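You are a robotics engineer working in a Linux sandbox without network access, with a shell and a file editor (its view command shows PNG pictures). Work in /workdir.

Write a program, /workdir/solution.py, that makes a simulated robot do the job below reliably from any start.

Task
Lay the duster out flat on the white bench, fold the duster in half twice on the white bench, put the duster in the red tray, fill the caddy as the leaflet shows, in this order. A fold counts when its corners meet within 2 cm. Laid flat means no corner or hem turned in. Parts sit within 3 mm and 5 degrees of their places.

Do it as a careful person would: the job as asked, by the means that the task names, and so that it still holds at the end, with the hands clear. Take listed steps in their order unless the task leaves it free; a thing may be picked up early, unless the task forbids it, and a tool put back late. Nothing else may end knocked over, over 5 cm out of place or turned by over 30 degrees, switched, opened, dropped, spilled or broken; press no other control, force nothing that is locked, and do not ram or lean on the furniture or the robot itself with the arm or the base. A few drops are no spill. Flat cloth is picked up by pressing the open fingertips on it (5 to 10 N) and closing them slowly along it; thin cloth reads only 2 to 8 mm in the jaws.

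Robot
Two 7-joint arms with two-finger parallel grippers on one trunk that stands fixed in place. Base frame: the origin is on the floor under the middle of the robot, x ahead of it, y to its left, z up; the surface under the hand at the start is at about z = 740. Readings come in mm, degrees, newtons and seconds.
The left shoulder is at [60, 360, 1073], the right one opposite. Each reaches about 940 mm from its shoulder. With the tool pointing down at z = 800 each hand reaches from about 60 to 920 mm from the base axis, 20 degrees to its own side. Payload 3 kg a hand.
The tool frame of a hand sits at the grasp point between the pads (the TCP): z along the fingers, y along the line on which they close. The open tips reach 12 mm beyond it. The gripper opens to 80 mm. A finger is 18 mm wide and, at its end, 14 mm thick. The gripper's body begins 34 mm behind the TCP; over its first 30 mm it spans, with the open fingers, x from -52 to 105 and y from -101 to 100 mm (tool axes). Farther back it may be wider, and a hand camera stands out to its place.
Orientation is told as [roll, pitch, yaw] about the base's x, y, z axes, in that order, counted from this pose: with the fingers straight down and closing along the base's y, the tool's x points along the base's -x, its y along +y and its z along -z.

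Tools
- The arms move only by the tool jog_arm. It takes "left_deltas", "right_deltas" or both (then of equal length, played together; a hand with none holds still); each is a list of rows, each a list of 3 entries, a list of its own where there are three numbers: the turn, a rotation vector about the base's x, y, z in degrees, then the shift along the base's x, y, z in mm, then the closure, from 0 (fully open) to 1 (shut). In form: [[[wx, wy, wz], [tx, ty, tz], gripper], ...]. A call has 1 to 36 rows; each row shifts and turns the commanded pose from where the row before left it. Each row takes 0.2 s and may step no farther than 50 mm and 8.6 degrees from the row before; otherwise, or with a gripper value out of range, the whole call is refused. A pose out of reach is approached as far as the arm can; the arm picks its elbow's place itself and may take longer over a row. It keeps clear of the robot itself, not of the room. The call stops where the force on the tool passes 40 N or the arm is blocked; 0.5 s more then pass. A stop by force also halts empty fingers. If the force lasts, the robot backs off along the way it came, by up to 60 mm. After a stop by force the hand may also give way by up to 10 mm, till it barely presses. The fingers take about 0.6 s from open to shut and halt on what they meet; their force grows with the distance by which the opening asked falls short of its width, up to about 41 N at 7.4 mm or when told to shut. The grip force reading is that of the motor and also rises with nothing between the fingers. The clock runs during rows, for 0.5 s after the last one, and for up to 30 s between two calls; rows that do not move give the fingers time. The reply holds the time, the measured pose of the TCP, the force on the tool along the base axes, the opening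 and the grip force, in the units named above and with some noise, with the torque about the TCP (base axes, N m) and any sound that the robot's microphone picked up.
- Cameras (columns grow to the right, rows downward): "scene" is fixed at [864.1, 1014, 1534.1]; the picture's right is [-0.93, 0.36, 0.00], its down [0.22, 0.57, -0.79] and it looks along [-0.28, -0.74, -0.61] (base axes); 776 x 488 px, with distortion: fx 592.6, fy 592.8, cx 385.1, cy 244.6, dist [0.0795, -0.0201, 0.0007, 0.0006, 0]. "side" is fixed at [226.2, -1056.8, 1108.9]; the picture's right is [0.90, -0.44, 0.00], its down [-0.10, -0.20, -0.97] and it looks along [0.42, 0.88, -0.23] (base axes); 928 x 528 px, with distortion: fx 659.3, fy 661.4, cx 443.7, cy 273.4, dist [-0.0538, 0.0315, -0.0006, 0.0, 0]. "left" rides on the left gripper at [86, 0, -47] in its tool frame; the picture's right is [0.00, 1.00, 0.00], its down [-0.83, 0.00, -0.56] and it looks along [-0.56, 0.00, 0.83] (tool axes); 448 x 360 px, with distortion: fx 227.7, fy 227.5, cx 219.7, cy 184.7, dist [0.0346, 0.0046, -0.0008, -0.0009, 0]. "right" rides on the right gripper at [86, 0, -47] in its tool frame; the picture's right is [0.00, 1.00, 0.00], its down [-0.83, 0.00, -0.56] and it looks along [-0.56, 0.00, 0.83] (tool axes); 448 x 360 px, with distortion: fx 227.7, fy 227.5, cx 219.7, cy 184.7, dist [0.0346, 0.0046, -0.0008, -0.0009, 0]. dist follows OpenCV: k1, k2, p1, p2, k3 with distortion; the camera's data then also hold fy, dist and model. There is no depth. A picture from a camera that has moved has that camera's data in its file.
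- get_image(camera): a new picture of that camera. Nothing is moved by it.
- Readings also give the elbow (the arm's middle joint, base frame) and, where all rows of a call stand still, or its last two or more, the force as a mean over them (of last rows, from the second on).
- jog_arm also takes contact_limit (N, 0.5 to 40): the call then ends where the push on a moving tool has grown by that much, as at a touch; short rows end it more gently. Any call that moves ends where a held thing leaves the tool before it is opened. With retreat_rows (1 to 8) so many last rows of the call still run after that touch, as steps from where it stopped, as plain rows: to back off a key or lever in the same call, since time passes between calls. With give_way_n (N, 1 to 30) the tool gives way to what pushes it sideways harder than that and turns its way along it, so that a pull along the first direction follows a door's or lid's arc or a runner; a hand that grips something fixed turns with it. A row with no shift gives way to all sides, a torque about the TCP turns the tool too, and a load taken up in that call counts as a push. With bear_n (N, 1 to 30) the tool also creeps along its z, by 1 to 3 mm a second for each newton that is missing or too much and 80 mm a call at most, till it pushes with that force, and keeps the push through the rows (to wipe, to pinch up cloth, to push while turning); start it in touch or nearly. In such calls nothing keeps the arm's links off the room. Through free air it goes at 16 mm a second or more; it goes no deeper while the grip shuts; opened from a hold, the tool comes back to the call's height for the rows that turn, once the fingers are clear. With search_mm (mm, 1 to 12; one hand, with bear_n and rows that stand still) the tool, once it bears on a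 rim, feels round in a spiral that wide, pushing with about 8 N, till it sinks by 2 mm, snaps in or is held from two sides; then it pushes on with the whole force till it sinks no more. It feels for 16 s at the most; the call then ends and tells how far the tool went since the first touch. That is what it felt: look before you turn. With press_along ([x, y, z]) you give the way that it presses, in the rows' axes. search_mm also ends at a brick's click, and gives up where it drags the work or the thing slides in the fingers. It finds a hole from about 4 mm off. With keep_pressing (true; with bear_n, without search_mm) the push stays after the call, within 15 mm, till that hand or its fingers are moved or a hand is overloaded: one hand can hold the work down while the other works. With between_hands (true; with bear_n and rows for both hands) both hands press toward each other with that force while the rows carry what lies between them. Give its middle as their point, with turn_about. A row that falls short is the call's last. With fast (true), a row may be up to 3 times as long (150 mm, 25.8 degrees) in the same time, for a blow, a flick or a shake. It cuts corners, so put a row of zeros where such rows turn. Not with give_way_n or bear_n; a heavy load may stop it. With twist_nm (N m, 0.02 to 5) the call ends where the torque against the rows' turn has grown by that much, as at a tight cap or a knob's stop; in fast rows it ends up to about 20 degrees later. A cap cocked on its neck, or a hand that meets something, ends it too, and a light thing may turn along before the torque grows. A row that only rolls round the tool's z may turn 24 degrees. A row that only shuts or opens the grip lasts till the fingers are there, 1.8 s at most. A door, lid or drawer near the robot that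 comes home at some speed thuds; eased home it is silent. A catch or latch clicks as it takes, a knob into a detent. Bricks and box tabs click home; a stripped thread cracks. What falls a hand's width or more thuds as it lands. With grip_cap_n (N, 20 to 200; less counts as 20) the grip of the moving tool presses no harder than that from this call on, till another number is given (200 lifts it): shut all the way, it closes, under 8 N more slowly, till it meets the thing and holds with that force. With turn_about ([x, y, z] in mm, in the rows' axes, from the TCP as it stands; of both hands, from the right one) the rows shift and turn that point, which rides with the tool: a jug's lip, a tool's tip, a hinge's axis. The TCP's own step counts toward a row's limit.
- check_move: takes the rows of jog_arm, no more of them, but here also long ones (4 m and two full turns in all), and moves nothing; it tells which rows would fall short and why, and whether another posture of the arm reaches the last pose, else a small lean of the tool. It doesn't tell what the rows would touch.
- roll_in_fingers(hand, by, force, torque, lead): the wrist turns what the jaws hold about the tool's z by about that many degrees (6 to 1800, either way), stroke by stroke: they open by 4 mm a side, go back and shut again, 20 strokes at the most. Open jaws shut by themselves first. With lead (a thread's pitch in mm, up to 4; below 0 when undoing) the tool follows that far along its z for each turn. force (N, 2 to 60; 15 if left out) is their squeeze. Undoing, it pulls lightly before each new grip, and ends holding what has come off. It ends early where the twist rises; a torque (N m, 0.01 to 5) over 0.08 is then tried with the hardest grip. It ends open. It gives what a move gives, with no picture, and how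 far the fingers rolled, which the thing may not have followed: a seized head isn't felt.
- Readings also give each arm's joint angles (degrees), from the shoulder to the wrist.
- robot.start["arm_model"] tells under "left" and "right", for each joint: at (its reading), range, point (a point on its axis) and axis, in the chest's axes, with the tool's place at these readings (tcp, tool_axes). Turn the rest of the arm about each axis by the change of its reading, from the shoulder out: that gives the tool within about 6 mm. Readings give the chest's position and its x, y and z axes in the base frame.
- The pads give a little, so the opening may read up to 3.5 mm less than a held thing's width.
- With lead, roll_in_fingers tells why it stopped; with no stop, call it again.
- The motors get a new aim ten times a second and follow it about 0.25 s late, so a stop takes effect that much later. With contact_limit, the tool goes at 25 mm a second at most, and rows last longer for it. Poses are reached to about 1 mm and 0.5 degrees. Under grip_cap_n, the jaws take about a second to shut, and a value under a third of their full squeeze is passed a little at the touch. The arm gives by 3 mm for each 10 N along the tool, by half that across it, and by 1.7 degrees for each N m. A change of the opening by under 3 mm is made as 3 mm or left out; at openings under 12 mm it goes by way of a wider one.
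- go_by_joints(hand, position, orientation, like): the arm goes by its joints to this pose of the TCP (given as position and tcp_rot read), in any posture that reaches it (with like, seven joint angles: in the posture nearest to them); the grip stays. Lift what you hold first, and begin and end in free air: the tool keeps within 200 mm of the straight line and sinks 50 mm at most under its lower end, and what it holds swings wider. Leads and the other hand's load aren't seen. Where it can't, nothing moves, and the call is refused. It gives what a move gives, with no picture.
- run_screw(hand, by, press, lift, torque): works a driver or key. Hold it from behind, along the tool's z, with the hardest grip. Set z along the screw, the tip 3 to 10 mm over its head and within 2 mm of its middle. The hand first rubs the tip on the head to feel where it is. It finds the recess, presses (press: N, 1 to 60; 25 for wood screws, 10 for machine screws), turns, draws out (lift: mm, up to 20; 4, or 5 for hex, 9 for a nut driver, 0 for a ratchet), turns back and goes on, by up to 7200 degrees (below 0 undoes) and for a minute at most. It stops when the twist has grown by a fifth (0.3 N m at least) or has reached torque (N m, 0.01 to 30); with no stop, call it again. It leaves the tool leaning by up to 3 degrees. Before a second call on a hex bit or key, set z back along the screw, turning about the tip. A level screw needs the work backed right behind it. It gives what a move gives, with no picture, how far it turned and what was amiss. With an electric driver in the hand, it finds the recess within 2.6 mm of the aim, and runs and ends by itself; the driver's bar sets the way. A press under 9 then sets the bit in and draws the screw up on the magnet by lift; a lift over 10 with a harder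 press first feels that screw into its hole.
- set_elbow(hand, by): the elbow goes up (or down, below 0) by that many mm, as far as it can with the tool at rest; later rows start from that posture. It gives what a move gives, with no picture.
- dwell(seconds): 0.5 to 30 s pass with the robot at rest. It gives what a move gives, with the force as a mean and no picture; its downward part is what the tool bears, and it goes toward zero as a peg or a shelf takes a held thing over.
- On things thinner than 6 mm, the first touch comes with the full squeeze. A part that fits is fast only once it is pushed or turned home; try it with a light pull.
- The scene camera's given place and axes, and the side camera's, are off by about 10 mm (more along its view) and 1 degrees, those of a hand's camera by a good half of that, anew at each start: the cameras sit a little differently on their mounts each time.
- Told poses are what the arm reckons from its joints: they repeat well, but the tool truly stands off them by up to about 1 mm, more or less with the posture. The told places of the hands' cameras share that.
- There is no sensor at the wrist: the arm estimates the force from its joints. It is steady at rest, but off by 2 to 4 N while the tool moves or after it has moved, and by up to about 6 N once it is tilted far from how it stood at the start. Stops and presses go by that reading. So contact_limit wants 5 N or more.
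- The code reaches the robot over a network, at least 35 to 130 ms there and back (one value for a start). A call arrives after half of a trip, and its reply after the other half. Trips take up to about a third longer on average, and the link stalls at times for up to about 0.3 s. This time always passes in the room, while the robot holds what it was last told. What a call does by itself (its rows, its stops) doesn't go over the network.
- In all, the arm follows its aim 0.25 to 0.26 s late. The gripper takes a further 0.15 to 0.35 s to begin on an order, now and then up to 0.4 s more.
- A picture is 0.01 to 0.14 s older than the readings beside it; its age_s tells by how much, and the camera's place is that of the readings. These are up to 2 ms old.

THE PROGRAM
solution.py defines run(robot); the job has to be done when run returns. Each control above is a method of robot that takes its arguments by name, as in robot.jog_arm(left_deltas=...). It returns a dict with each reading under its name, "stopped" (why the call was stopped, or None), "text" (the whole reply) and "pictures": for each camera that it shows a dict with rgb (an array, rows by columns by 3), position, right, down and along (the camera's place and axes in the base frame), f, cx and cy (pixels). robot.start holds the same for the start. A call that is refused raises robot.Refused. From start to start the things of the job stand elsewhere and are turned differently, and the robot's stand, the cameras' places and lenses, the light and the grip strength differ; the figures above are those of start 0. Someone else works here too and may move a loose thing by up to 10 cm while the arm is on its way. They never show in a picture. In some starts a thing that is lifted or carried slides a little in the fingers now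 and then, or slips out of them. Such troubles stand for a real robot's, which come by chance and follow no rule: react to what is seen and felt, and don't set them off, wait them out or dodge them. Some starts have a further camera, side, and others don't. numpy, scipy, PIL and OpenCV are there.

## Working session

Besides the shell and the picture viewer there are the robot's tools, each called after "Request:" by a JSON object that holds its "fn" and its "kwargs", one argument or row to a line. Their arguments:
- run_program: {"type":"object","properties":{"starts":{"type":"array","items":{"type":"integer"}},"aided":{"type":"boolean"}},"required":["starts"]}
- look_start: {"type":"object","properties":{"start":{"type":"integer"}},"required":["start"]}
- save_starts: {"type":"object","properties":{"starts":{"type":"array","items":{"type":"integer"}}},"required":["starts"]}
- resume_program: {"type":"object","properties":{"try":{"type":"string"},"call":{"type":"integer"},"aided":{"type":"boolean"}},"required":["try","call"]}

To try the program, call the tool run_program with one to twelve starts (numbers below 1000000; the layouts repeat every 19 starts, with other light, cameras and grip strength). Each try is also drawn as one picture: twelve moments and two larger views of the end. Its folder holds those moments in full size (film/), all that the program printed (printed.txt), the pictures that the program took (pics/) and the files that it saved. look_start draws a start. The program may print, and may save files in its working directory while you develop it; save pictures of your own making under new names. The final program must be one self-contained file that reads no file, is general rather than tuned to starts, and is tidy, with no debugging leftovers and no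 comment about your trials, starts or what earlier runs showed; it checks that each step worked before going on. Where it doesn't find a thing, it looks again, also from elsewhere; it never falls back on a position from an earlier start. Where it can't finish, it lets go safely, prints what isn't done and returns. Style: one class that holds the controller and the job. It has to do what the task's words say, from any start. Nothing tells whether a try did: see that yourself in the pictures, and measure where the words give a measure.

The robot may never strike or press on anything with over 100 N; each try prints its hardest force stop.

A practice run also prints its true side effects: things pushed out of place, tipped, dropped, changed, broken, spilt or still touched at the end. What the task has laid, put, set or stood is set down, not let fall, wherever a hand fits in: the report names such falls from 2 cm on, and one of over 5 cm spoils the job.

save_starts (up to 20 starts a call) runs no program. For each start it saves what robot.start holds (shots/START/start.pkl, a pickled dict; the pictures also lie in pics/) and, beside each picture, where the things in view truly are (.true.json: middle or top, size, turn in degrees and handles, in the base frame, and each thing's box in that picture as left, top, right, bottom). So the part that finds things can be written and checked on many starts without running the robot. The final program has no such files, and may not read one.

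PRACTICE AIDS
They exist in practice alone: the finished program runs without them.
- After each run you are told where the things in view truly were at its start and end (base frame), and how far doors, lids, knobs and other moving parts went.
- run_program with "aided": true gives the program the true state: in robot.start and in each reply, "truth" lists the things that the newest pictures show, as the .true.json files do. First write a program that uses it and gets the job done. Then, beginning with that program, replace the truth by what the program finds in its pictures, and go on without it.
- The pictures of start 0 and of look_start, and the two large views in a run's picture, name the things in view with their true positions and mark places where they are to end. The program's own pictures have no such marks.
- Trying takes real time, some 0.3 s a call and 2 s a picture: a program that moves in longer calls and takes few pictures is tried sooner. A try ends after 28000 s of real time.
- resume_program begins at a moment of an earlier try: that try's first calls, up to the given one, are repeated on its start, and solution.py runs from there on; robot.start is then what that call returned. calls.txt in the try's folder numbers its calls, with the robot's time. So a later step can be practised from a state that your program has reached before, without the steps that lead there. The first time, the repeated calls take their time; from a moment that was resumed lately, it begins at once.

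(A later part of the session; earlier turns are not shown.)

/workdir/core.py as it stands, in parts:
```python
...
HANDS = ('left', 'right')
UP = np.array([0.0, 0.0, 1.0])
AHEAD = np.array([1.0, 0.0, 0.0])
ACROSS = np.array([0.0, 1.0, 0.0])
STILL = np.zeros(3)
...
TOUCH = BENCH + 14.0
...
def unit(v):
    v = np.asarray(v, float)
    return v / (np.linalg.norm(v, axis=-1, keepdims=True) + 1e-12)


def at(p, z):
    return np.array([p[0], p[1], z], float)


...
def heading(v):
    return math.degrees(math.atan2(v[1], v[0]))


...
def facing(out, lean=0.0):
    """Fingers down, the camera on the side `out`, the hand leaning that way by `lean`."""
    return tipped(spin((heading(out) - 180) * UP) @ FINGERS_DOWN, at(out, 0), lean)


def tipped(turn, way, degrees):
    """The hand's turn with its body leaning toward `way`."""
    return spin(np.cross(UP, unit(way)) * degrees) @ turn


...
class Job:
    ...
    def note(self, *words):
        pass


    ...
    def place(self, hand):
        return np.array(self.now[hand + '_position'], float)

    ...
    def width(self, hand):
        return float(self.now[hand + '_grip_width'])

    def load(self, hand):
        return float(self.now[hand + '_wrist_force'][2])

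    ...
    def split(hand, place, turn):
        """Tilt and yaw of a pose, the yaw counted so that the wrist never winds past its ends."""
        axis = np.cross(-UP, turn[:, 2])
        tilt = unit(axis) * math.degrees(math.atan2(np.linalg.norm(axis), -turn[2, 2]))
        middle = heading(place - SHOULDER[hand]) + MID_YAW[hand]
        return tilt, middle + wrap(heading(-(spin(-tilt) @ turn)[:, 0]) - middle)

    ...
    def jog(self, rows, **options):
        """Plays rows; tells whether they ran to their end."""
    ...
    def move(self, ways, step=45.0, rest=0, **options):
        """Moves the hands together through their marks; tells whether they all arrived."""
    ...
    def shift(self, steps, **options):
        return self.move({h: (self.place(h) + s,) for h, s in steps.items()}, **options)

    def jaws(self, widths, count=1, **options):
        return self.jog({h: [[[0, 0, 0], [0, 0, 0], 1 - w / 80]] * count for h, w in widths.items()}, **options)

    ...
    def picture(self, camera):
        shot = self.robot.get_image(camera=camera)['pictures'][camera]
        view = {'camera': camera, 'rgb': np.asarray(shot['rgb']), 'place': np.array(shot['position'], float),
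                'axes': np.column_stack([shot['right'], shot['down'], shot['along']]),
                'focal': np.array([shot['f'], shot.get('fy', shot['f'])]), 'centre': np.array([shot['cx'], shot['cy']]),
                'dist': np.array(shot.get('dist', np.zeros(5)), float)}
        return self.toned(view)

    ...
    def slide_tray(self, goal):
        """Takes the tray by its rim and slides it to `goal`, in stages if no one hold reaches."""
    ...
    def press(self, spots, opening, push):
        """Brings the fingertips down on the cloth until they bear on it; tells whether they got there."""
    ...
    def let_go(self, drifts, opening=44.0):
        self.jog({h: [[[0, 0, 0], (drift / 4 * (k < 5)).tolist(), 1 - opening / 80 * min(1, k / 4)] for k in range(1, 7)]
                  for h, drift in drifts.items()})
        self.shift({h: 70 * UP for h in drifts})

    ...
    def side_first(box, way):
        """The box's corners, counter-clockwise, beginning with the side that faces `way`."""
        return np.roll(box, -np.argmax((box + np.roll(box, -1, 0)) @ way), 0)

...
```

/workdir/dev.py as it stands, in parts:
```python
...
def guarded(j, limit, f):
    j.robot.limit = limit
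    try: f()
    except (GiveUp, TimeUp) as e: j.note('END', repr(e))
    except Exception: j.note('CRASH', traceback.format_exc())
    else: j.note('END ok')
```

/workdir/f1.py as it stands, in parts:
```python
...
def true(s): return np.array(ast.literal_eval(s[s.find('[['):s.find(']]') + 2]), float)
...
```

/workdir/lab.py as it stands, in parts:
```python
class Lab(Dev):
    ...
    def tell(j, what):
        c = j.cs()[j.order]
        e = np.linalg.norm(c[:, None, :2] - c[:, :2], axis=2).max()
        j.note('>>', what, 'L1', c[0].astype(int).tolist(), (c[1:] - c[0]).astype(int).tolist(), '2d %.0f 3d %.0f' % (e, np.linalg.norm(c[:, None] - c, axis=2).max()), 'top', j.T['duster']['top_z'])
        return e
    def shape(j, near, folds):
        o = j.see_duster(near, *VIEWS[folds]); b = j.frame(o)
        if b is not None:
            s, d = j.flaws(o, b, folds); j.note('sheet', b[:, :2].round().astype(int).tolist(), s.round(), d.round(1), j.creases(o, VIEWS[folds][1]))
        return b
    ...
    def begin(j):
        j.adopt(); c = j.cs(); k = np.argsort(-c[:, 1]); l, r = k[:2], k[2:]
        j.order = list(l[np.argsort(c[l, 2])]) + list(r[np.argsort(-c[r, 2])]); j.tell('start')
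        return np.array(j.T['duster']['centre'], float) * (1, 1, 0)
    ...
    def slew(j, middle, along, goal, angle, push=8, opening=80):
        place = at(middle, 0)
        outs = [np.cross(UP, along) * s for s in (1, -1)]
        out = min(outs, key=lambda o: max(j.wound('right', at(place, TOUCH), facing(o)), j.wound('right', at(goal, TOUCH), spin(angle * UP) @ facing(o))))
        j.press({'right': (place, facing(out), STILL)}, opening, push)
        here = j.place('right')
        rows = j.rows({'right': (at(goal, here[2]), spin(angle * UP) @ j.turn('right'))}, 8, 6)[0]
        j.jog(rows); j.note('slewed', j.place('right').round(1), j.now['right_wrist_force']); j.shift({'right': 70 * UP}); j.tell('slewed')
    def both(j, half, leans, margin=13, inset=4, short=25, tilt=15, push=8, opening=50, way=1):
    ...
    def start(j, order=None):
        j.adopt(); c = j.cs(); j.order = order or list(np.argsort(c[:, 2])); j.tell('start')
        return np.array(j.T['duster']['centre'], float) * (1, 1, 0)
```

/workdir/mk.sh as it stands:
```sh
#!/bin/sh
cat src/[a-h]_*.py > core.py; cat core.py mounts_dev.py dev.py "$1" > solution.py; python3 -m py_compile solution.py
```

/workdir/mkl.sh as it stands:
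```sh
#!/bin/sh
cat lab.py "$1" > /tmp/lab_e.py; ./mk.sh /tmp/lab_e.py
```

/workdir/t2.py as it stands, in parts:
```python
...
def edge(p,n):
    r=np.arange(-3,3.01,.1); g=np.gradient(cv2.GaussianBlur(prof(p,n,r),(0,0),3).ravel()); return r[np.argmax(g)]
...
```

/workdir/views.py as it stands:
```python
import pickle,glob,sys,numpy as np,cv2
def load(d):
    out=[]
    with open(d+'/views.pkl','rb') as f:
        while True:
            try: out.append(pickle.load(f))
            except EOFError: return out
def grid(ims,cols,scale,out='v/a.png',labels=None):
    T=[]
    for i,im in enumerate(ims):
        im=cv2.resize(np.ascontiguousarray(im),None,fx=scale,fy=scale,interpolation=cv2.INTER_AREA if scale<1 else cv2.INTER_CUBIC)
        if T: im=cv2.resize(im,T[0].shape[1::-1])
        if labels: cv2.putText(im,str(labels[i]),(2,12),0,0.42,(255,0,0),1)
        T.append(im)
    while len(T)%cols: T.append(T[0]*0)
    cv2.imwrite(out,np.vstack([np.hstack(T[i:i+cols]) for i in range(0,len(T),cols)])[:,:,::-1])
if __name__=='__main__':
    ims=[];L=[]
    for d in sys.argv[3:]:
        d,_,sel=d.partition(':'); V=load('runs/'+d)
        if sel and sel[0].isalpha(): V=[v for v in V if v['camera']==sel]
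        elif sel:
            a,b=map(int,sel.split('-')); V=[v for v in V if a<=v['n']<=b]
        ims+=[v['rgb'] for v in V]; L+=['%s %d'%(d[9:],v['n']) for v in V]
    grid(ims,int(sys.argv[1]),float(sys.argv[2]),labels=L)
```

View /workdir/v/a.png

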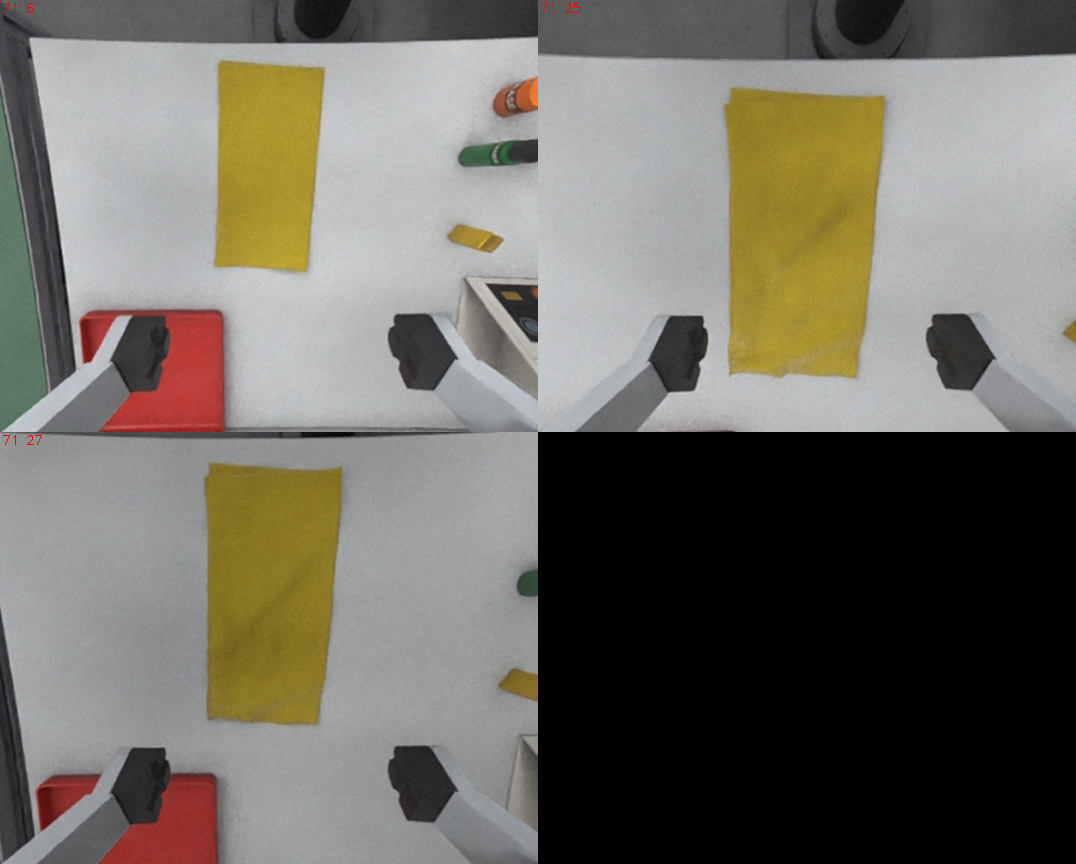

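```bash
cd /workdir; cat > e22.py <<'E'

def go(j):
    half = j.shape(j.begin(), 1)
    nr, fr, fl, nl = j.side_first(half, -ACROSS)
    u, v = unit(nl - nr), unit(fr - nr)     # along the hem, across
    goal = np.array([560.0, -190, 0])
    j.slew(half.mean(0), u, goal, 205 - heading(u))
    half = j.shape(goal, 0)
    j.both(half, (0, 5, 10, 15, 20))
def run(robot):
    j = Lab(robot)
    guarded(j, 900, lambda: go(j))
E
./mkl.sh e22.py
```

```text
(no output)
```

Request:
{"fn": "resume_program", "kwargs": {
  "try": "025_start71",
  "call": 133,
  "aided": true
}}

```text
start 71: the program ran to its end; ended at 330 s after 38 calls; force stops 3, the hardest at 40 N; side effects: kit tray was pushed out of place; picture: runs/032_start71/film.png
truly, at the start (base frame, mm): duster middle [607.0, -3.0, 762.0], its own corners [[516.0, 66.0, 750.0], [580.0, -25.0, 741.0], [570.0, -127.0, 741.0], [670.0, 80.0, 741.0]], 26% lying open; white bench top [698.0, 50.0, 740.0], turned -90.0 degrees; red tray top [548.0, -275.0, 744.0], turned -90.0 degrees; cleaning caddy middle [620.0, 453.0, 757.0], turned 106.0 degrees; alcohol bottle middle [478.0, 473.0, 792.0], turned 65.0 degrees; swab tube middle [490.0, 606.0, 791.0], turned 148.0 degrees; contact cleaner can middle [523.0, 144.0, 794.0], turned -116.0 degrees; inspection loupe middle [450.0, 317.0, 769.0], turned 26.0 degrees; abrasive block middle [518.0, 225.0, 772.0], turned 93.0 degrees; grease pot middle [440.0, 192.0, 770.0], turned -119.0 degrees; terminal brush middle [653.0, 139.0, 781.0], turned -38.0 degrees; leaflet middle [835.0, 369.0, 873.0], turned -92.0 degrees; red tray middle [548.0, -275.0, 752.0], turned -90.0 degrees
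truly, at the end (base frame, mm): duster middle [488.0, -216.0, 745.0], its own corners [[423.0, -324.0, 741.0], [558.0, -165.0, 766.0], [430.0, -312.0, 748.0], [429.0, -323.0, 745.0]], 27% lying open; white bench top [698.0, 50.0, 740.0], turned -90.0 degrees; red tray top [916.0, -395.0, 744.0], turned -90.0 degrees; cleaning caddy middle [620.0, 453.0, 757.0], turned 106.0 degrees; alcohol bottle middle [478.0, 473.0, 792.0], turned 65.0 degrees; swab tube middle [490.0, 606.0, 791.0], turned 148.0 degrees; contact cleaner can middle [523.0, 144.0, 794.0], turned -116.0 degrees; inspection loupe middle [450.0, 317.0, 769.0], turned 26.0 degrees; abrasive block middle [518.0, 225.0, 772.0], turned 93.0 degrees; grease pot middle [440.0, 192.0, 770.0], turned -119.0 degrees; terminal brush middle [653.0, 139.0, 781.0], turned -38.0 degrees
```

```bash
cd /workdir; d=$(ls runs | tail -1); grep -v joints runs/$d/log.txt | cut -c1-190; python3 views.py 3 1.2 $d
```

```text
[  3 265.8|  16] >> start L1 [373, -45, 741] [[-1, -6, 6], [19, -340, 6], [22, -336, 0]] 2d 341 3d 341 top 754.0
[  6 268.1|  20] TRUE [[373, -45, 741], [395, -381, 741], [392, -385, 747], [372, -51, 747]] top 754.0 open 0.51
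[  6 268.1|  20] sheet [[375, -48], [396, -384], [558, -374], [539, -40]] [ 4. -3.  2. -1.] [2.1 3.3 3.4 1.8] 4
[  9 273.9|  30] press {'right': (754.6, -3.3)}
[ 10 275.1|  35] press {'right': (754.8, -5.6)}
[ 11 276.1|  41] STOP stopped in row 3 (right hand): the force on the tool passed its limit at 40 N (the reading [ 467. -212.  755.] [-0.9, -0.3, 0.0]
[ 11 276.1|  41] press {'right': (755.2, -7.5)}
[ 12 278.3|  51] STOP stopped in row 3 (right hand): the force on the tool passed its limit at 40 N (the reading [ 467. -211.  755.] [-0.8, 0.7, 1.0]
[ 12 278.3|  51] press {'right': (754.7, -6.5)}
[ 13 280.0|  60] STOP stopped in row 3 (right hand): the force on the tool passed its limit at 40 N (the reading [ 467. -211.  755.] [0.1, 0.8, 4.7]
[ 14 284.6|  79] slewed [ 559.2 -191.1  754.6] [-1.2, -0.7, 2.2]
[ 16 285.6|  89] >> slewed L1 [421, -325, 741] [[7, 1, 6], [319, 103, 6], [316, 104, 0]] 2d 335 3d 335 top 750.0
[ 19 291.1|  95] right unwound [-7.0, -30.0, -6.0, 147.0, -4.0, 63.0, -101.0]
[ 21 294.5| 101] TRUE [[421, -325, 741], [737, -221, 741], [740, -222, 747], [428, -324, 747]] top 750.0 open 0.51
[ 21 294.5| 101] sheet [[692, -64], [374, -168], [422, -326], [739, -221]] [   1. -168.    1. -170.] [2.  1.8 3.1 2.3] 0
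[ 21 294.5| 101] both 0 13 4 25 15
[ 22 294.5| 102] FOLDING 2 tilt 15 {'left': [406.0, -171.0], 'right': [446.0, -304.0]}
[ 25 303.1| 116] press {'left': (754.5, -5.1), 'right': (755.1, -2.8)}
[ 26 304.3| 120] press {'left': (754.5, -3.9), 'right': (754.9, -1.1)}
[ 27 305.6| 123] press {'left': (754.2, 0.2), 'right': (754.9, 0.0)}
[ 29 309.0| 140] pinched {'left': 2.1, 'right': 1.8} ()
[ 33 317.1| 192] >> folded L1 [423, -324, 741] [[6, 1, 4], [7, 12, 7], [135, 159, 25]] 2d 209 3d 210 top 766.0
[ 36 325.9| 203] right unwound [-7.0, -30.0, -6.0, 147.0, -4.0, 63.0, -100.0]
[ 38 329.5| 211] TRUE [[423, -324, 741], [558, -165, 766], [430, -312, 748], [429, -323, 745]] top 766.0 open 0.27
[ 38 329.5| 211] sheet [[538, -116], [379, -167], [426, -322], [592, -272]] [ 2. -3.  9.  0.] [8.  1.6 1.9 2.7] 255
[ 38 329.5| 211] END ok
```

View /workdir/v/a.png

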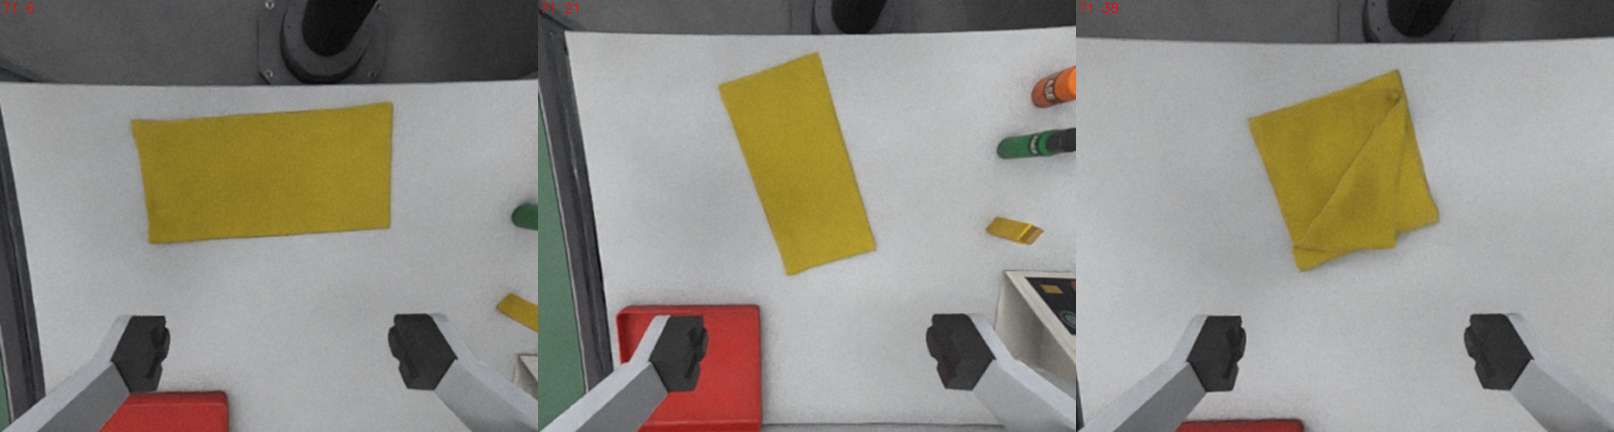

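```bash
cd /workdir
cat >> lab.py <<'E'
    def nip2(j, spots, opening, push, per=8.3):
        j.press(spots, opening, push)
        n = max(3, round(opening / per))
        j.jog({h: [[[0, 0, 0], (d / n * (k <= n)).tolist(), min(1.0, 1 - opening / 80 * (1 - k / n))] for k in range(1, n + 4)] for h, (_, _, d) in spots.items()})
        if max(j.width(h) for h in spots) > 5: j.jaws(dict.fromkeys(spots, 0))
        j.move({h: (j.place(h) + 20 * UP, None, 1.0) for h in spots}, rest=1)
        j.note('>> nipped', opening, push, {h: j.width(h) for h in spots})
        for h in spots: j.picture(h)
    def middle_fold(j, half, opening, push, margin=14, off=0, route=((0, 190), (30, 165), (100, 80), (150, 30), (175, 14)), tilt=15, way=1):
        box = j.side_first(half, AHEAD)   # far right, far left, near left, near right
        left, right = (box[1] + box[2]) / 2, (box[0] + box[3]) / 2
        across = unit(left - right); along = np.cross(across, UP) * way
        spots = {h: (p - s * across * margin + along * off, facing(s * across), STILL) for h, p, s in zip(HANDS, (left, right), (1, -1))}
        j.nip2(spots, opening, push); j.tell('nipped')
        here = {h: j.place(h) for h in HANDS}
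        ways = {h: [(at(here[h] + along * d, TOUCH + z), tipped(spots[h][1], along, tilt * max(0, 1 - z / 100))) for d, z in route] for h in HANDS}
        j.move({h: w[:1] for h, w in ways.items()}, 25, rest=2); j.tell('lifted')
        j.move({h: w[1:] for h, w in ways.items()}, 22); j.tell('laid')
        j.let_go({h: along * 8 for h in HANDS}, 36); j.tell('released')
        return j.shape(half.mean(0) + along * (route[-1][0] - 60), 2)
E
cat > e22.py <<'E'

def go(j):
    half = j.shape(j.begin(), 1)
    nr, fr, fl, nl = j.side_first(half, -ACROSS)
    u, v = unit(nl - nr), unit(fr - nr)     # along the hem, across
    goal = np.array([545.0, -190, 0])
    j.slew(half.mean(0), u, goal, 190 - heading(u), 6)
    half = j.shape(goal, 0)
    j.middle_fold(half, 80, 15, route=((-40, 190), (-10, 165), (60, 80), (110, 30), (135, 14)))
def run(robot):
    j = Lab(robot)
    guarded(j, 900, lambda: go(j))
E
./mkl.sh e22.py
```

```text
(no output)
```

Request:
{"fn": "resume_program", "kwargs": {
  "try": "025_start71",
  "call": 133,
  "aided": true
}}

```text
start 71: the program ran to its end; ended at 327 s after 41 calls; force stops 0; side effects: kit tray was pushed out of place; picture: runs/033_start71/film.png
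truly, at the start (base frame, mm): duster middle [607.0, -3.0, 762.0], its own corners [[516.0, 66.0, 750.0], [580.0, -25.0, 741.0], [570.0, -127.0, 741.0], [670.0, 80.0, 741.0]], 26% lying open; white bench top [698.0, 50.0, 740.0], turned -90.0 degrees; red tray top [548.0, -275.0, 744.0], turned -90.0 degrees; cleaning caddy middle [620.0, 453.0, 757.0], turned 106.0 degrees; alcohol bottle middle [478.0, 473.0, 792.0], turned 65.0 degrees; swab tube middle [490.0, 606.0, 791.0], turned 148.0 degrees; contact cleaner can middle [523.0, 144.0, 794.0], turned -116.0 degrees; inspection loupe middle [450.0, 317.0, 769.0], turned 26.0 degrees; abrasive block middle [518.0, 225.0, 772.0], turned 93.0 degrees; grease pot middle [440.0, 192.0, 770.0], turned -119.0 degrees; terminal brush middle [653.0, 139.0, 781.0], turned -38.0 degrees; leaflet middle [835.0, 369.0, 873.0], turned -92.0 degrees; red tray middle [548.0, -275.0, 752.0], turned -90.0 degrees
truly, at the end (base frame, mm): duster middle [618.0, -193.0, 754.0], its own corners [[547.0, -264.0, 741.0], [555.0, -273.0, 741.0], [598.0, -270.0, 741.0], [543.0, -273.0, 760.0]], 24% lying open; white bench top [698.0, 50.0, 740.0], turned -90.0 degrees; red tray top [916.0, -395.0, 744.0], turned -90.0 degrees; cleaning caddy middle [620.0, 453.0, 757.0], turned 106.0 degrees; alcohol bottle middle [478.0, 473.0, 792.0], turned 65.0 degrees; swab tube middle [490.0, 606.0, 791.0], turned 148.0 degrees; contact cleaner can middle [523.0, 144.0, 794.0], turned -116.0 degrees; inspection loupe middle [450.0, 317.0, 769.0], turned 26.0 degrees; abrasive block middle [518.0, 225.0, 772.0], turned 93.0 degrees; grease pot middle [440.0, 192.0, 770.0], turned -119.0 degrees; terminal brush middle [653.0, 139.0, 781.0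], turned -38.0 degrees; red tray middle [916.0, -395.0, 752.0], turned -90.0 degrees
```

```bash
cd /workdir; d=$(ls runs | tail -1); grep -v joints runs/$d/log.txt | cut -c1-190; python3 views.py 3 1.2 $d
```

```text
[  3 265.8|  18] >> start L1 [373, -45, 741] [[-1, -6, 6], [19, -340, 6], [22, -336, 0]] 2d 341 3d 341 top 754.0
[  6 268.1|  23] TRUE [[373, -45, 741], [395, -381, 741], [392, -385, 747], [372, -51, 747]] top 754.0 open 0.51
[  6 268.1|  23] sheet [[375, -48], [396, -384], [558, -374], [539, -40]] [ 4. -3.  2. -1.] [2.1 3.3 3.3 1.6] 3
[  9 273.9|  35] press {'right': (754.5, -0.6)}
[ 10 277.9|  57] slewed [ 545.2 -189.9  754.7] [-2.2, -0.2, 4.8]
[ 12 279.1|  67] >> slewed L1 [383, -292, 741] [[7, -1, 6], [335, 35, 6], [331, 37, 0]] 2d 337 3d 337 top 754.0
[ 15 284.5|  74] right unwound [-7.0, -30.0, -6.0, 147.0, -4.0, 63.0, -100.0]
[ 17 287.9|  82] TRUE [[383, -292, 741], [714, -255, 741], [718, -257, 747], [390, -293, 747]] top 754.0 open 0.51
[ 17 287.9|  82] sheet [[702, -92], [370, -128], [384, -292], [716, -255]] [   2. -168.    1. -170.] [3.2 1.9 2.6 3.1] 0
[ 20 295.7|  96] press {'left': (754.4, -8.0), 'right': (755.1, -6.1)}
[ 21 296.9| 106] press {'left': (754.3, -2.8), 'right': (754.9, 2.3)}
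[ 22 298.1| 112] press {'left': (754.3, -1.2), 'right': (755.1, -5.4)}
[ 23 299.4| 119] press {'left': (754.3, -0.9), 'right': (754.9, 0.2)}
[ 24 303.2| 141] STOP stopped in row 5 (right hand): the held thing left the tool; the commanded pose is now the [ 551. -258.  756.] [0.3, 0.7, 0.9]
[ 26 306.6| 159] >> nipped 80 15 {'left': 3.4, 'right': 3.9}
[ 29 306.6| 174] >> nipped L1 [411, -281, 741] [[12, -1, 5], [274, 20, 6], [286, 29, 2]] 2d 287 3d 287 top 791.0
[ 31 309.4| 198] >> lifted L1 [492, -263, 779] [[-3, -13, 22], [37, -19, 20], [17, -13, 2]] 2d 42 3d 46 top 961.0
[ 32 314.2| 230] SHORT {'left': ([649.0, -116.0, 784.0], [674.0, -114.0, 768.0]), 'right': ([674.0, -249.0, 776.0], [686.0, -247.0, 768.0])} ['row 13 (row 13: the arm would meet the other ar
[ 33 314.2| 236] >> laid L1 [550, -263, 741] [[-9, -9, 18], [48, -6, 0], [6, -10, 0]] 2d 57 3d 60 top 792.0
[ 36 317.3| 256] >> released L1 [547, -264, 741] [[-4, -9, 19], [51, -6, 0], [8, -9, 0]] 2d 55 3d 58 top 779.0
[ 38 319.6| 259] SHORT {'left': ([657.0, -116.0, 959.0], [657.0, -116.0, 1080.0])} ['row 2 (row 2: the arm would meet the other arm; short by 12.0 mm and 0.0 degrees)']
[ 39 323.5| 263] left unwound [30.0, -30.0, -10.0, 147.0, -6.0, 63.0, -65.0]
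[ 41 326.9| 270] TRUE [[547, -264, 741], [555, -273, 741], [598, -270, 741], [543, -273, 760]] top 779.0 open 0.24
[ 41 326.9| 270] sheet [[554, -100], [536, -279], [715, -257], [682, -99]] [ 15.  15.  -5. -37.] [6.1 7.8 4.  8.6] 0
[ 41 326.9| 270] END ok
```

View /workdir/v/a.png

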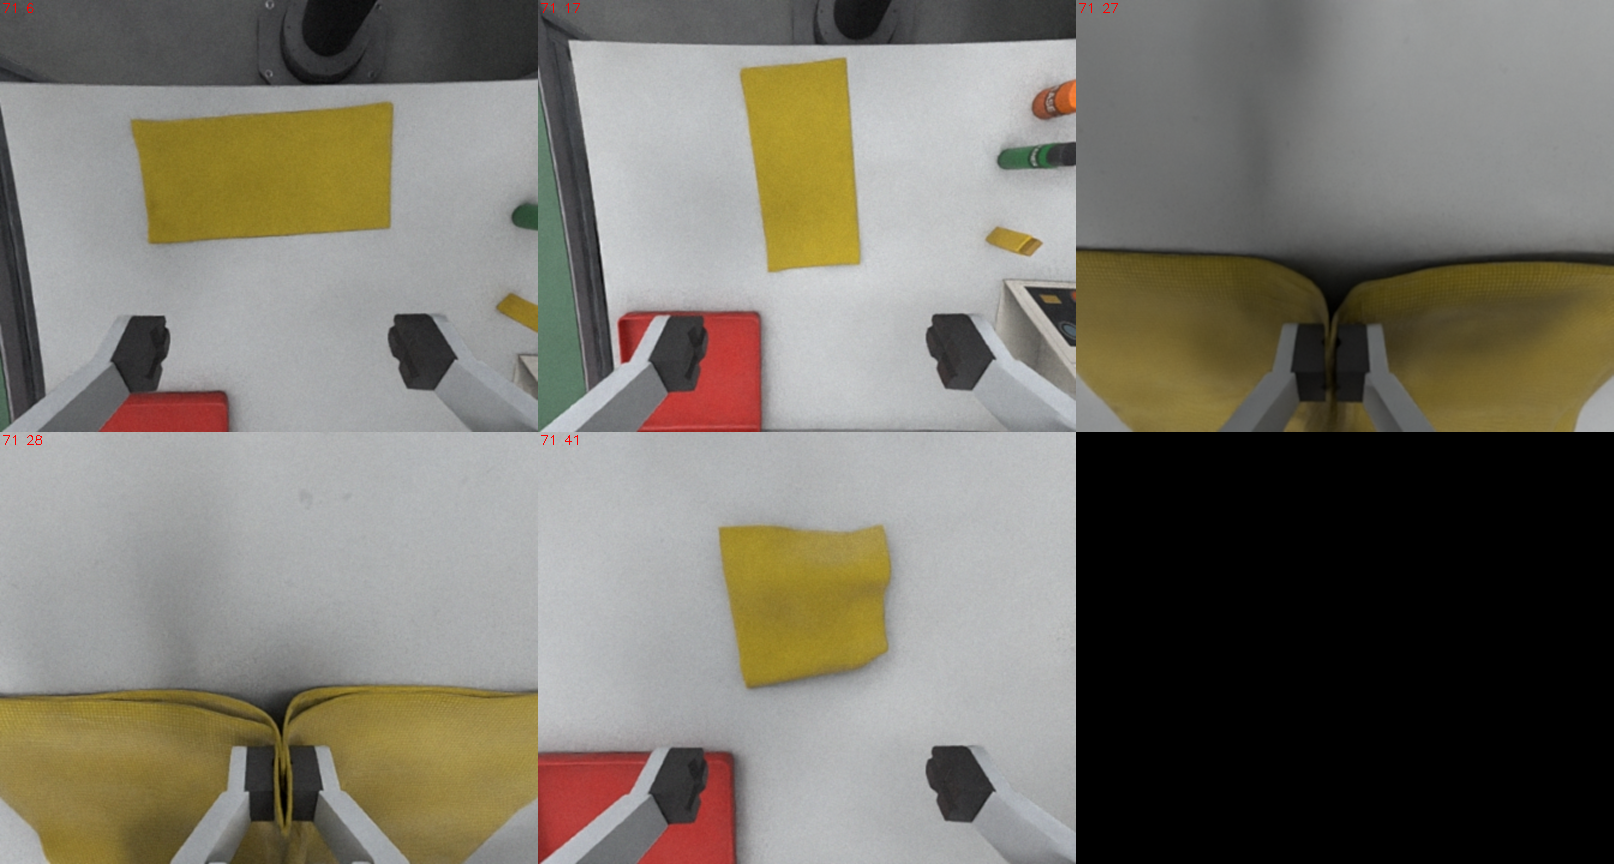

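```bash
cd /workdir; cat >> lab.py <<'E'
    def classic(j, half, lean=6, margin=13, inset=11, short=25, tilt=15, push=12, opening=50, pics=True, drift=8, release=36):
        box = j.side_first(half, AHEAD)
        held, goals = box[[1, 0]], box[[2, 3]]
        inward, along = unit(goals.sum(0) - held.sum(0)), unit(held[0] - held[1])
        goals = goals - inward * (inset + short) + [-along * margin, along * margin]
        spots = {h: (p - s * along * margin + inward * inset, facing(s * along, lean), inward * opening / 2) for h, p, s in zip(HANDS, held, (1, -1))}
        j.nip2(spots, opening, push); j.tell('nipped')
        def arc(hand, start, goal):
            way = goal - at(start, 0)
            return [(at(start + way * share, TOUCH + rise), tipped(spots[hand][1], way, tilt * max(0.0, 2 * share - 1))) for share, rise in j.arc]
        j.move({h: arc(h, j.place(h), g) for h, g in zip(HANDS, goals)}, 22); j.tell('laid')
        for h in HANDS: j.picture(h)
        j.let_go({h: inward * drift for h in HANDS}, release); j.tell('released')
        return j.shape(half.mean(0) + inward * 83, 2)
E
cat > e22.py <<'E'

def go(j):
    half = j.shape(j.begin(), 1)
    nr, fr, fl, nl = j.side_first(half, -ACROSS)
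    u, v = unit(nl - nr), unit(fr - nr)     # along the hem, across
    goal = np.array([555.0, -190, 0])
    j.slew(half.mean(0), u, goal, 198 - heading(u), 6)
    half = j.shape(goal, 0)
    j.classic(half)
def run(robot):
    j = Lab(robot)
    guarded(j, 900, lambda: go(j))
E
./mkl.sh e22.py
```

```text
(no output)
```

Request:
{"fn": "resume_program", "kwargs": {
  "try": "025_start71",
  "call": 133,
  "aided": true
}}

```text
start 71: the program ran to its end; ended at 325 s after 41 calls; force stops 0; side effects: kit tray was pushed out of place; picture: runs/034_start71/film.png
truly, at the start (base frame, mm): duster middle [607.0, -3.0, 762.0], its own corners [[516.0, 66.0, 750.0], [580.0, -25.0, 741.0], [570.0, -127.0, 741.0], [670.0, 80.0, 741.0]], 26% lying open; white bench top [698.0, 50.0, 740.0], turned -90.0 degrees; red tray top [548.0, -275.0, 744.0], turned -90.0 degrees; cleaning caddy middle [620.0, 453.0, 757.0], turned 106.0 degrees; alcohol bottle middle [478.0, 473.0, 792.0], turned 65.0 degrees; swab tube middle [490.0, 606.0, 791.0], turned 148.0 degrees; contact cleaner can middle [523.0, 144.0, 794.0], turned -116.0 degrees; inspection loupe middle [450.0, 317.0, 769.0], turned 26.0 degrees; abrasive block middle [518.0, 225.0, 772.0], turned 93.0 degrees; grease pot middle [440.0, 192.0, 770.0], turned -119.0 degrees; terminal brush middle [653.0, 139.0, 781.0], turned -38.0 degrees; leaflet middle [835.0, 369.0, 873.0], turned -92.0 degrees; red tray middle [548.0, -275.0, 752.0], turned -90.0 degrees
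truly, at the end (base frame, mm): duster middle [472.0, -217.0, 745.0], its own corners [[415.0, -310.0, 741.0], [429.0, -305.0, 758.0], [406.0, -314.0, 749.0], [421.0, -311.0, 742.0]], 27% lying open; white bench top [698.0, 50.0, 740.0], turned -90.0 degrees; red tray top [916.0, -395.0, 744.0], turned -90.0 degrees; cleaning caddy middle [620.0, 453.0, 757.0], turned 106.0 degrees; alcohol bottle middle [478.0, 473.0, 792.0], turned 65.0 degrees; swab tube middle [490.0, 606.0, 791.0], turned 148.0 degrees; contact cleaner can middle [523.0, 144.0, 794.0], turned -116.0 degrees; inspection loupe middle [450.0, 317.0, 769.0], turned 26.0 degrees; abrasive block middle [518.0, 225.0, 772.0], turned 93.0 degrees; grease pot middle [440.0, 192.0, 770.0], turned -119.0 degrees; terminal brush middle [653.0, 139.0, 781.0], turned -38.0 degrees
```

```bash
cd /workdir; d=$(ls runs | tail -1); grep -v joints runs/$d/log.txt | cut -c1-190; python3 views.py 3 1.1 $d:18-99
```

```text
[  3 265.8|  17] >> start L1 [373, -45, 741] [[-1, -6, 6], [19, -340, 6], [22, -336, 0]] 2d 341 3d 341 top 754.0
[  6 268.1|  23] TRUE [[373, -45, 741], [395, -381, 741], [392, -385, 747], [372, -51, 747]] top 754.0 open 0.51
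[  6 268.1|  23] sheet [[375, -47], [396, -384], [558, -374], [539, -40]] [ 4. -3.  2. -1.] [2.3 3.5 3.3 1.8] 0
[  9 273.9|  34] press {'right': (754.3, 7.5)}
[ 10 275.1|  39] press {'right': (755.0, -6.5)}
[ 11 276.3|  43] press {'right': (754.7, -2.4)}
[ 12 280.7|  67] slewed [ 555.2 -190.3  754.7] [-3.3, 0.0, 5.0]
[ 14 281.7|  80] >> slewed L1 [410, -315, 741] [[7, 0, 6], [326, 82, 6], [321, 84, 0]] 2d 336 3d 336 top 753.0
[ 17 287.2|  87] right unwound [-7.0, -30.0, -6.0, 147.0, -3.0, 63.0, -101.0]
[ 19 290.7|  94] TRUE [[410, -315, 741], [731, -231, 741], [736, -233, 747], [417, -315, 747]] top 753.0 open 0.51
[ 19 290.7|  94] sheet [[696, -72], [371, -155], [411, -315], [734, -230]] [   2. -168.    1. -170.] [2.6 2.3 2.3 2.6] 0
[ 22 298.9| 108] press {'left': (754.7, -6.9), 'right': (755.8, -7.0)}
[ 23 300.1| 116] press {'left': (754.6, -3.4), 'right': (755.5, -1.5)}
[ 24 301.3| 121] press {'left': (754.4, 0.1), 'right': (755.5, -1.1)}
[ 26 304.7| 141] >> nipped 50 12 {'left': 2.9, 'right': 3.4}
[ 29 304.7| 155] >> nipped L1 [415, -310, 741] [[7, 0, 6], [281, 87, 31], [284, 75, 12]] 2d 294 3d 296 top 780.0
[ 31 309.5| 189] >> laid L1 [415, -310, 741] [[7, 0, 6], [26, 18, 32], [34, 8, 14]] 2d 35 3d 45 top 782.0
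[ 36 313.0| 221] >> released L1 [415, -310, 741] [[6, -1, 1], [-9, -4, 8], [14, 5, 17]] 2d 25 3d 26 top 765.0
[ 39 321.6| 233] right unwound [-7.0, -30.0, -6.0, 147.0, -4.0, 63.0, -100.0]
[ 41 325.2| 241] TRUE [[415, -310, 741], [429, -305, 758], [406, -314, 749], [421, -311, 742]] top 765.0 open 0.27
[ 41 325.2| 241] sheet [[529, -115], [369, -154], [408, -319], [576, -276]] [-0.  4.  8.  2.] [ 3.8 12.7  5.5  2.2] 147
[ 41 325.2| 241] END ok
```

View /workdir/v/a.png

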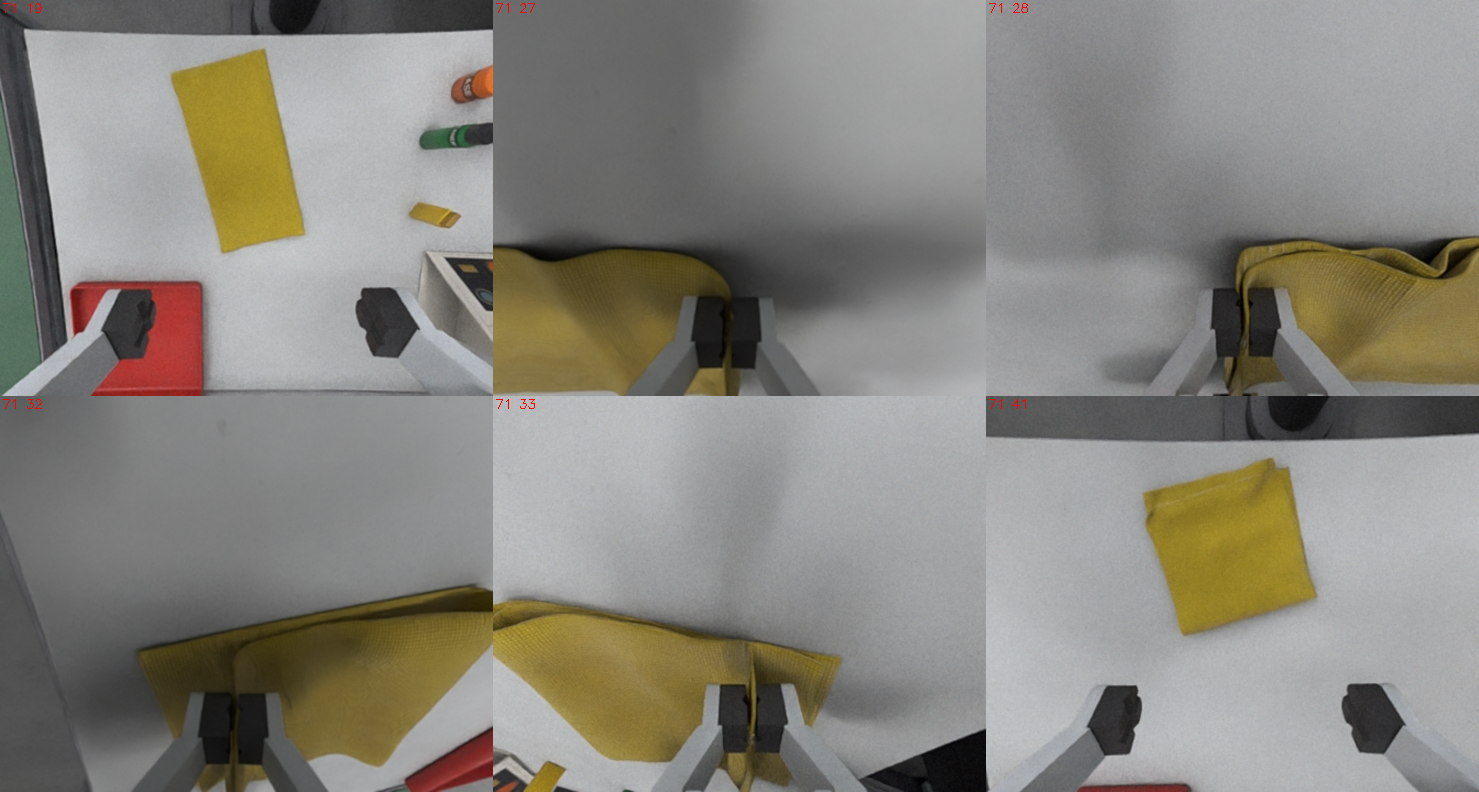

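```bash
cd /workdir; cat truth.py | head -20; python3 - <<'E'
import json,glob,numpy as np
for s in range(19):
    T={}
    for f in glob.glob(f'shots/{s}/pics/*.true.json'):
        d=json.load(open(f)); 
        for t in (d if isinstance(d,list) else d.get('things',d.get('truth',[]))): T[t['name']+('_top' if 'top' in t else '')]=t
    B=T['white bench_top']['top']
    it=[(round(t['centre'][1]-B[1]),round(t['centre'][0]-B[0]+340),k.split()[-1]) for k,t in T.items() if 'centre' in t and k not in('duster','red tray','white bench')]
    print(s,B[:2],sorted(it)[:4])
E
tail -1 runs/034_start71/calls.txt
```

```text
import json,glob,pickle
def truth(i):
    T={}
    for f in sorted(glob.glob(f'shots/{i}/pics/*.true.json')):
        for t in json.load(open(f))['things']:
            k=t['name']+('_top' if 'top' in t else '')
            T.setdefault(k,t)
    return T
if __name__=='__main__':
  for i in range(19):
    T=truth(i); s=pickle.load(open(f'shots/{i}/start.pkl','rb'))
    print(i,'bench',T['white bench_top']['top'],T['white bench_top']['yaw'],'tray',T['red tray']['centre'][:2],T['red tray']['yaw'],'caddy',T['cleaning caddy']['centre'][:2],T['cleaning caddy']['yaw'],'leaf',T['leaflet']['centre'][:2],T['leaflet']['yaw'],'dust',T['duster']['centre'],T['duster']['lies_open'], 'chest',s['chest position'])
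    print('     ',{k.split()[-1]:[int(x) for x in v['centre'][:2]] for k,v in T.items() if k.split()[-1] in 'bottle tube can loupe block pot brush'.split()}, s['left_position'],s['right_position'])
0 [648.0, 50.0] [(168, 140, 'pot'), (220, 313, 'caddy'), (276, 111, 'tube'), (292, 546, 'leaflet')]
1 [698.0, -50.0] [(124, 64, 'can'), (137, 229, 'block'), (218, 502, 'leaflet'), (319, 257, 'caddy')]
2 [648.0, -50.0] [(89, 171, 'bottle'), (200, 127, 'can'), (200, 319, 'caddy'), (273, 558, 'leaflet')]
3 [698.0, -50.0] [(29, 70, 'loupe'), (113, 215, 'brush'), (252, 92, 'bottle'), (310, 65, 'tube')]
4 [648.0, 50.0] [(83, 228, 'brush'), (197, 93, 'block'), (246, 307, 'caddy'), (280, 95, 'loupe')]
5 [748.0, -50.0] [(124, 108, 'loupe'), (183, 131, 'brush'), (229, 296, 'caddy'), (263, 545, 'leaflet')]
6 [698.0, 0.0] [(113, 149, 'pot'), (149, 50, 'loupe'), (231, 212, 'can'), (246, 343, 'caddy')]
7 [648.0, -50.0] [(116, 119, 'block'), (120, 185, 'pot'), (154, 24, 'can'), (255, 132, 'brush')]
8 [748.0, 50.0] [(61, 129, 'tube'), (205, 123, 'loupe'), (220, 321, 'caddy'), (380, 86, 'can')]
9 [598.0, -50.0] [(103, 130, 'pot'), (221, 270, 'caddy'), (246, 522, 'leaflet'), (259, 93, 'bottle')]
10 [748.0, -50.0] [(101, 16, 'bottle'), (106, 300, 'brush'), (121, 232, 'pot'), (175, 85, 'can')]
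11 [698.0, 0.0] [(60, 104, 'tube'), (178, 127, 'bottle'), (214, 326, 'block'), (275, 93, 'brush')]
12 [698.0, 50.0] [(136, 193, 'loupe'), (183, 66, 'brush'), (238, 184, 'can'), (319, 334, 'caddy')]
13 [698.0, 0.0] [(83, 169, 'block'), (117, 245, 'can'), (269, 149, 'brush'), (302, 27, 'bottle')]
14 [698.0, 50.0] [(89, 295, 'brush'), (95, 165, 'can'), (142, 82, 'pot'), (175, 160, 'block')]
15 [698.0, -50.0] [(155, 98, 'tube'), (172, 276, 'bottle'), (251, 45, 'pot'), (252, 295, 'brush')]
16 [698.0, 0.0] [(216, 226, 'caddy'), (228, 107, 'brush'), (303, 96, 'tube'), (330, 461, 'leaflet')]
17 [598.0, -50.0] [(54, 37, 'bottle'), (101, 266, 'can'), (130, 159, 'brush'), (164, 372, 'block')]
18 [748.0, -50.0] [(111, 76, 'pot'), (178, 143, 'loupe'), (191, 43, 'brush'), (206, 238, 'block')]
174 325.3 s get_image
```

```bash
cd /workdir; cat >> lab.py <<'E'
    def tray_in(j, end, turn=None, route=((150, 830), (60, 822), (15, 795), (0, 772)), way=-ACROSS):
        here = j.place('right'); n = (end - at(here, 0)) @ way
        j.move({'right': [(at(here + way * 15, route[0][1]),)] + [(at(end - way * back, z), turn) for back, z in route if back < n - 15]}, 20)
    def unpleat(j, opening, push, level=0.0, drift=STILL):
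        here = j.place('right'); j.move({'right': (at(here, TOUCH + level + 12),)}, 9, rest=2)
        wanted = np.clip(j.load('right'), -5, 5) + push
        j.move({'right': (at(here, TOUCH + level + 2),)}, 4, rest=2)
        for _ in range(4):
            if abs(j.load('right') - wanted) < 2: break
            j.shift({'right': UP * np.clip(0.38 * (j.load('right') - wanted), -3, 2.5)}, rest=2)
        j.note('reopen at', j.place('right').round(1), round(j.load('right') - wanted + push, 1))
        n = max(3, round(opening / 10))
        j.jog({'right': [[[0, 0, 0], (drift / n * (1 < k <= n + 1)).tolist(), 1 - opening / 80 * min(1, k / n)] for k in range(1, n + 3)]})
        j.shift({'right': 70 * UP})
E
cat > e22.py <<'E'

def go(j):
    p = j.shape(j.start([0, 3, 2, 1]), 2)
    box = j.side_first(p, AHEAD); spine = unit(box[:2].mean(0) - box.mean(0))
    goal = np.array([548.0, -52, 0])
    j.slew(p.mean(0), spine, goal, -90 - heading(spine), 6)
    j.slide_tray(j.tray_home)
    j.shape(goal, 2); j.tell('ready')
def run(robot):
    j = Lab(robot)
    guarded(j, 900, lambda: go(j))
E
./mkl.sh e22.py
```

```text
(no output)
```

Request:
{"fn": "resume_program", "kwargs": {
  "try": "034_start71",
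  "call": 174,
  "aided": true
}}

```text
start 71: the program ran to its end; ended at 365 s after 27 calls; force stops 0; side effects: none; picture: runs/035_start71/film.png
truly, at the start (base frame, mm): duster middle [607.0, -3.0, 762.0], its own corners [[516.0, 66.0, 750.0], [580.0, -25.0, 741.0], [570.0, -127.0, 741.0], [670.0, 80.0, 741.0]], 26% lying open; white bench top [698.0, 50.0, 740.0], turned -90.0 degrees; red tray top [548.0, -275.0, 744.0], turned -90.0 degrees; cleaning caddy middle [620.0, 453.0, 757.0], turned 106.0 degrees; alcohol bottle middle [478.0, 473.0, 792.0], turned 65.0 degrees; swab tube middle [490.0, 606.0, 791.0], turned 148.0 degrees; contact cleaner can middle [523.0, 144.0, 794.0], turned -116.0 degrees; inspection loupe middle [450.0, 317.0, 769.0], turned 26.0 degrees; abrasive block middle [518.0, 225.0, 772.0], turned 93.0 degrees; grease pot middle [440.0, 192.0, 770.0], turned -119.0 degrees; terminal brush middle [653.0, 139.0, 781.0], turned -38.0 degrees; leaflet middle [835.0, 369.0, 873.0], turned -92.0 degrees; red tray middle [548.0, -275.0, 752.0], turned -90.0 degrees
truly, at the end (base frame, mm): duster middle [545.0, -53.0, 745.0], its own corners [[468.0, 24.0, 741.0], [471.0, 8.0, 758.0], [466.0, 33.0, 749.0], [465.0, 18.0, 742.0]], 26% lying open; white bench top [698.0, 50.0, 740.0], turned -90.0 degrees; red tray top [547.0, -275.0, 744.0], turned -91.0 degrees; cleaning caddy middle [620.0, 453.0, 757.0], turned 106.0 degrees; alcohol bottle middle [478.0, 473.0, 792.0], turned 65.0 degrees; swab tube middle [490.0, 606.0, 791.0], turned 148.0 degrees; contact cleaner can middle [523.0, 144.0, 794.0], turned -116.0 degrees; inspection loupe middle [450.0, 317.0, 769.0], turned 26.0 degrees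; abrasive block middle [518.0, 225.0, 772.0], turned 93.0 degrees; grease pot middle [440.0, 192.0, 770.0], turned -119.0 degrees; terminal brush middle [653.0, 139.0, 781.0], turned -38.0 degrees; red tray middle [547.0, -275.0, 752.0], turned -91.0 degrees
```

```bash
cd /workdir; d=$(ls runs | tail -1); grep -v joints runs/$d/log.txt | cut -c1-190; tail -1 runs/$d/calls.txt; python3 views.py 4 0.9 $d
```

```text
[  3 324.6|  18] >> start L1 [415, -310, 741] [[6, -1, 1], [-9, -4, 8], [14, 5, 17]] 2d 25 3d 26 top 765.0
[  6 326.8|  24] TRUE [[415, -310, 741], [429, -305, 758], [406, -314, 749], [421, -311, 742]] top 765.0 open 0.27
[  6 326.8|  24] sheet [[530, -115], [369, -154], [409, -319], [576, -276]] [0. 4. 7. 2.] [ 3.7 12.5  5.6  2.5] 88
[  9 334.8|  41] press {'right': (756.4, 2.1)}
[ 10 340.0|  76] slewed [547.5 -52.6 756.5] [-1.0, -2.5, 6.2]
[ 12 341.1|  87] >> slewed L1 [468, 24, 741] [[-3, -6, 1], [-2, 9, 8], [3, -16, 17]] 2d 25 3d 27 top 765.0
[ 14 344.9|  95] see_tray [ 915. -396.] [244. 249.] 89
[ 14 344.9|  95] tray [ 9.164e+02 -3.963e+02 -6.000e-01] err [ 0.4 -1.3 -0.6]
[ 23 361.7| 127] see_tray [ 547. -275.] [244. 243.] 89
[ 23 361.7| 127] tray [ 547.5 -275.8   -0.7] err [ 0.5 -0.8  0.3]
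[ 26 364.7| 134] TRUE [[468, 24, 741], [471, 8, 758], [466, 33, 749], [465, 18, 742]] top 765.0 open 0.26
[ 26 364.7| 134] sheet [[464, 31], [467, -143], [634, -135], [633, 31]] [9. 2. 1. 4.] [ 5.   2.4  3.5 12.8] 295
[ 27 364.7| 140] >> ready L1 [468, 24, 741] [[-3, -6, 1], [-2, 9, 8], [3, -16, 17]] 2d 25 3d 27 top 765.0
[ 27 364.7| 140] END ok
201 364.9 s get_image
```

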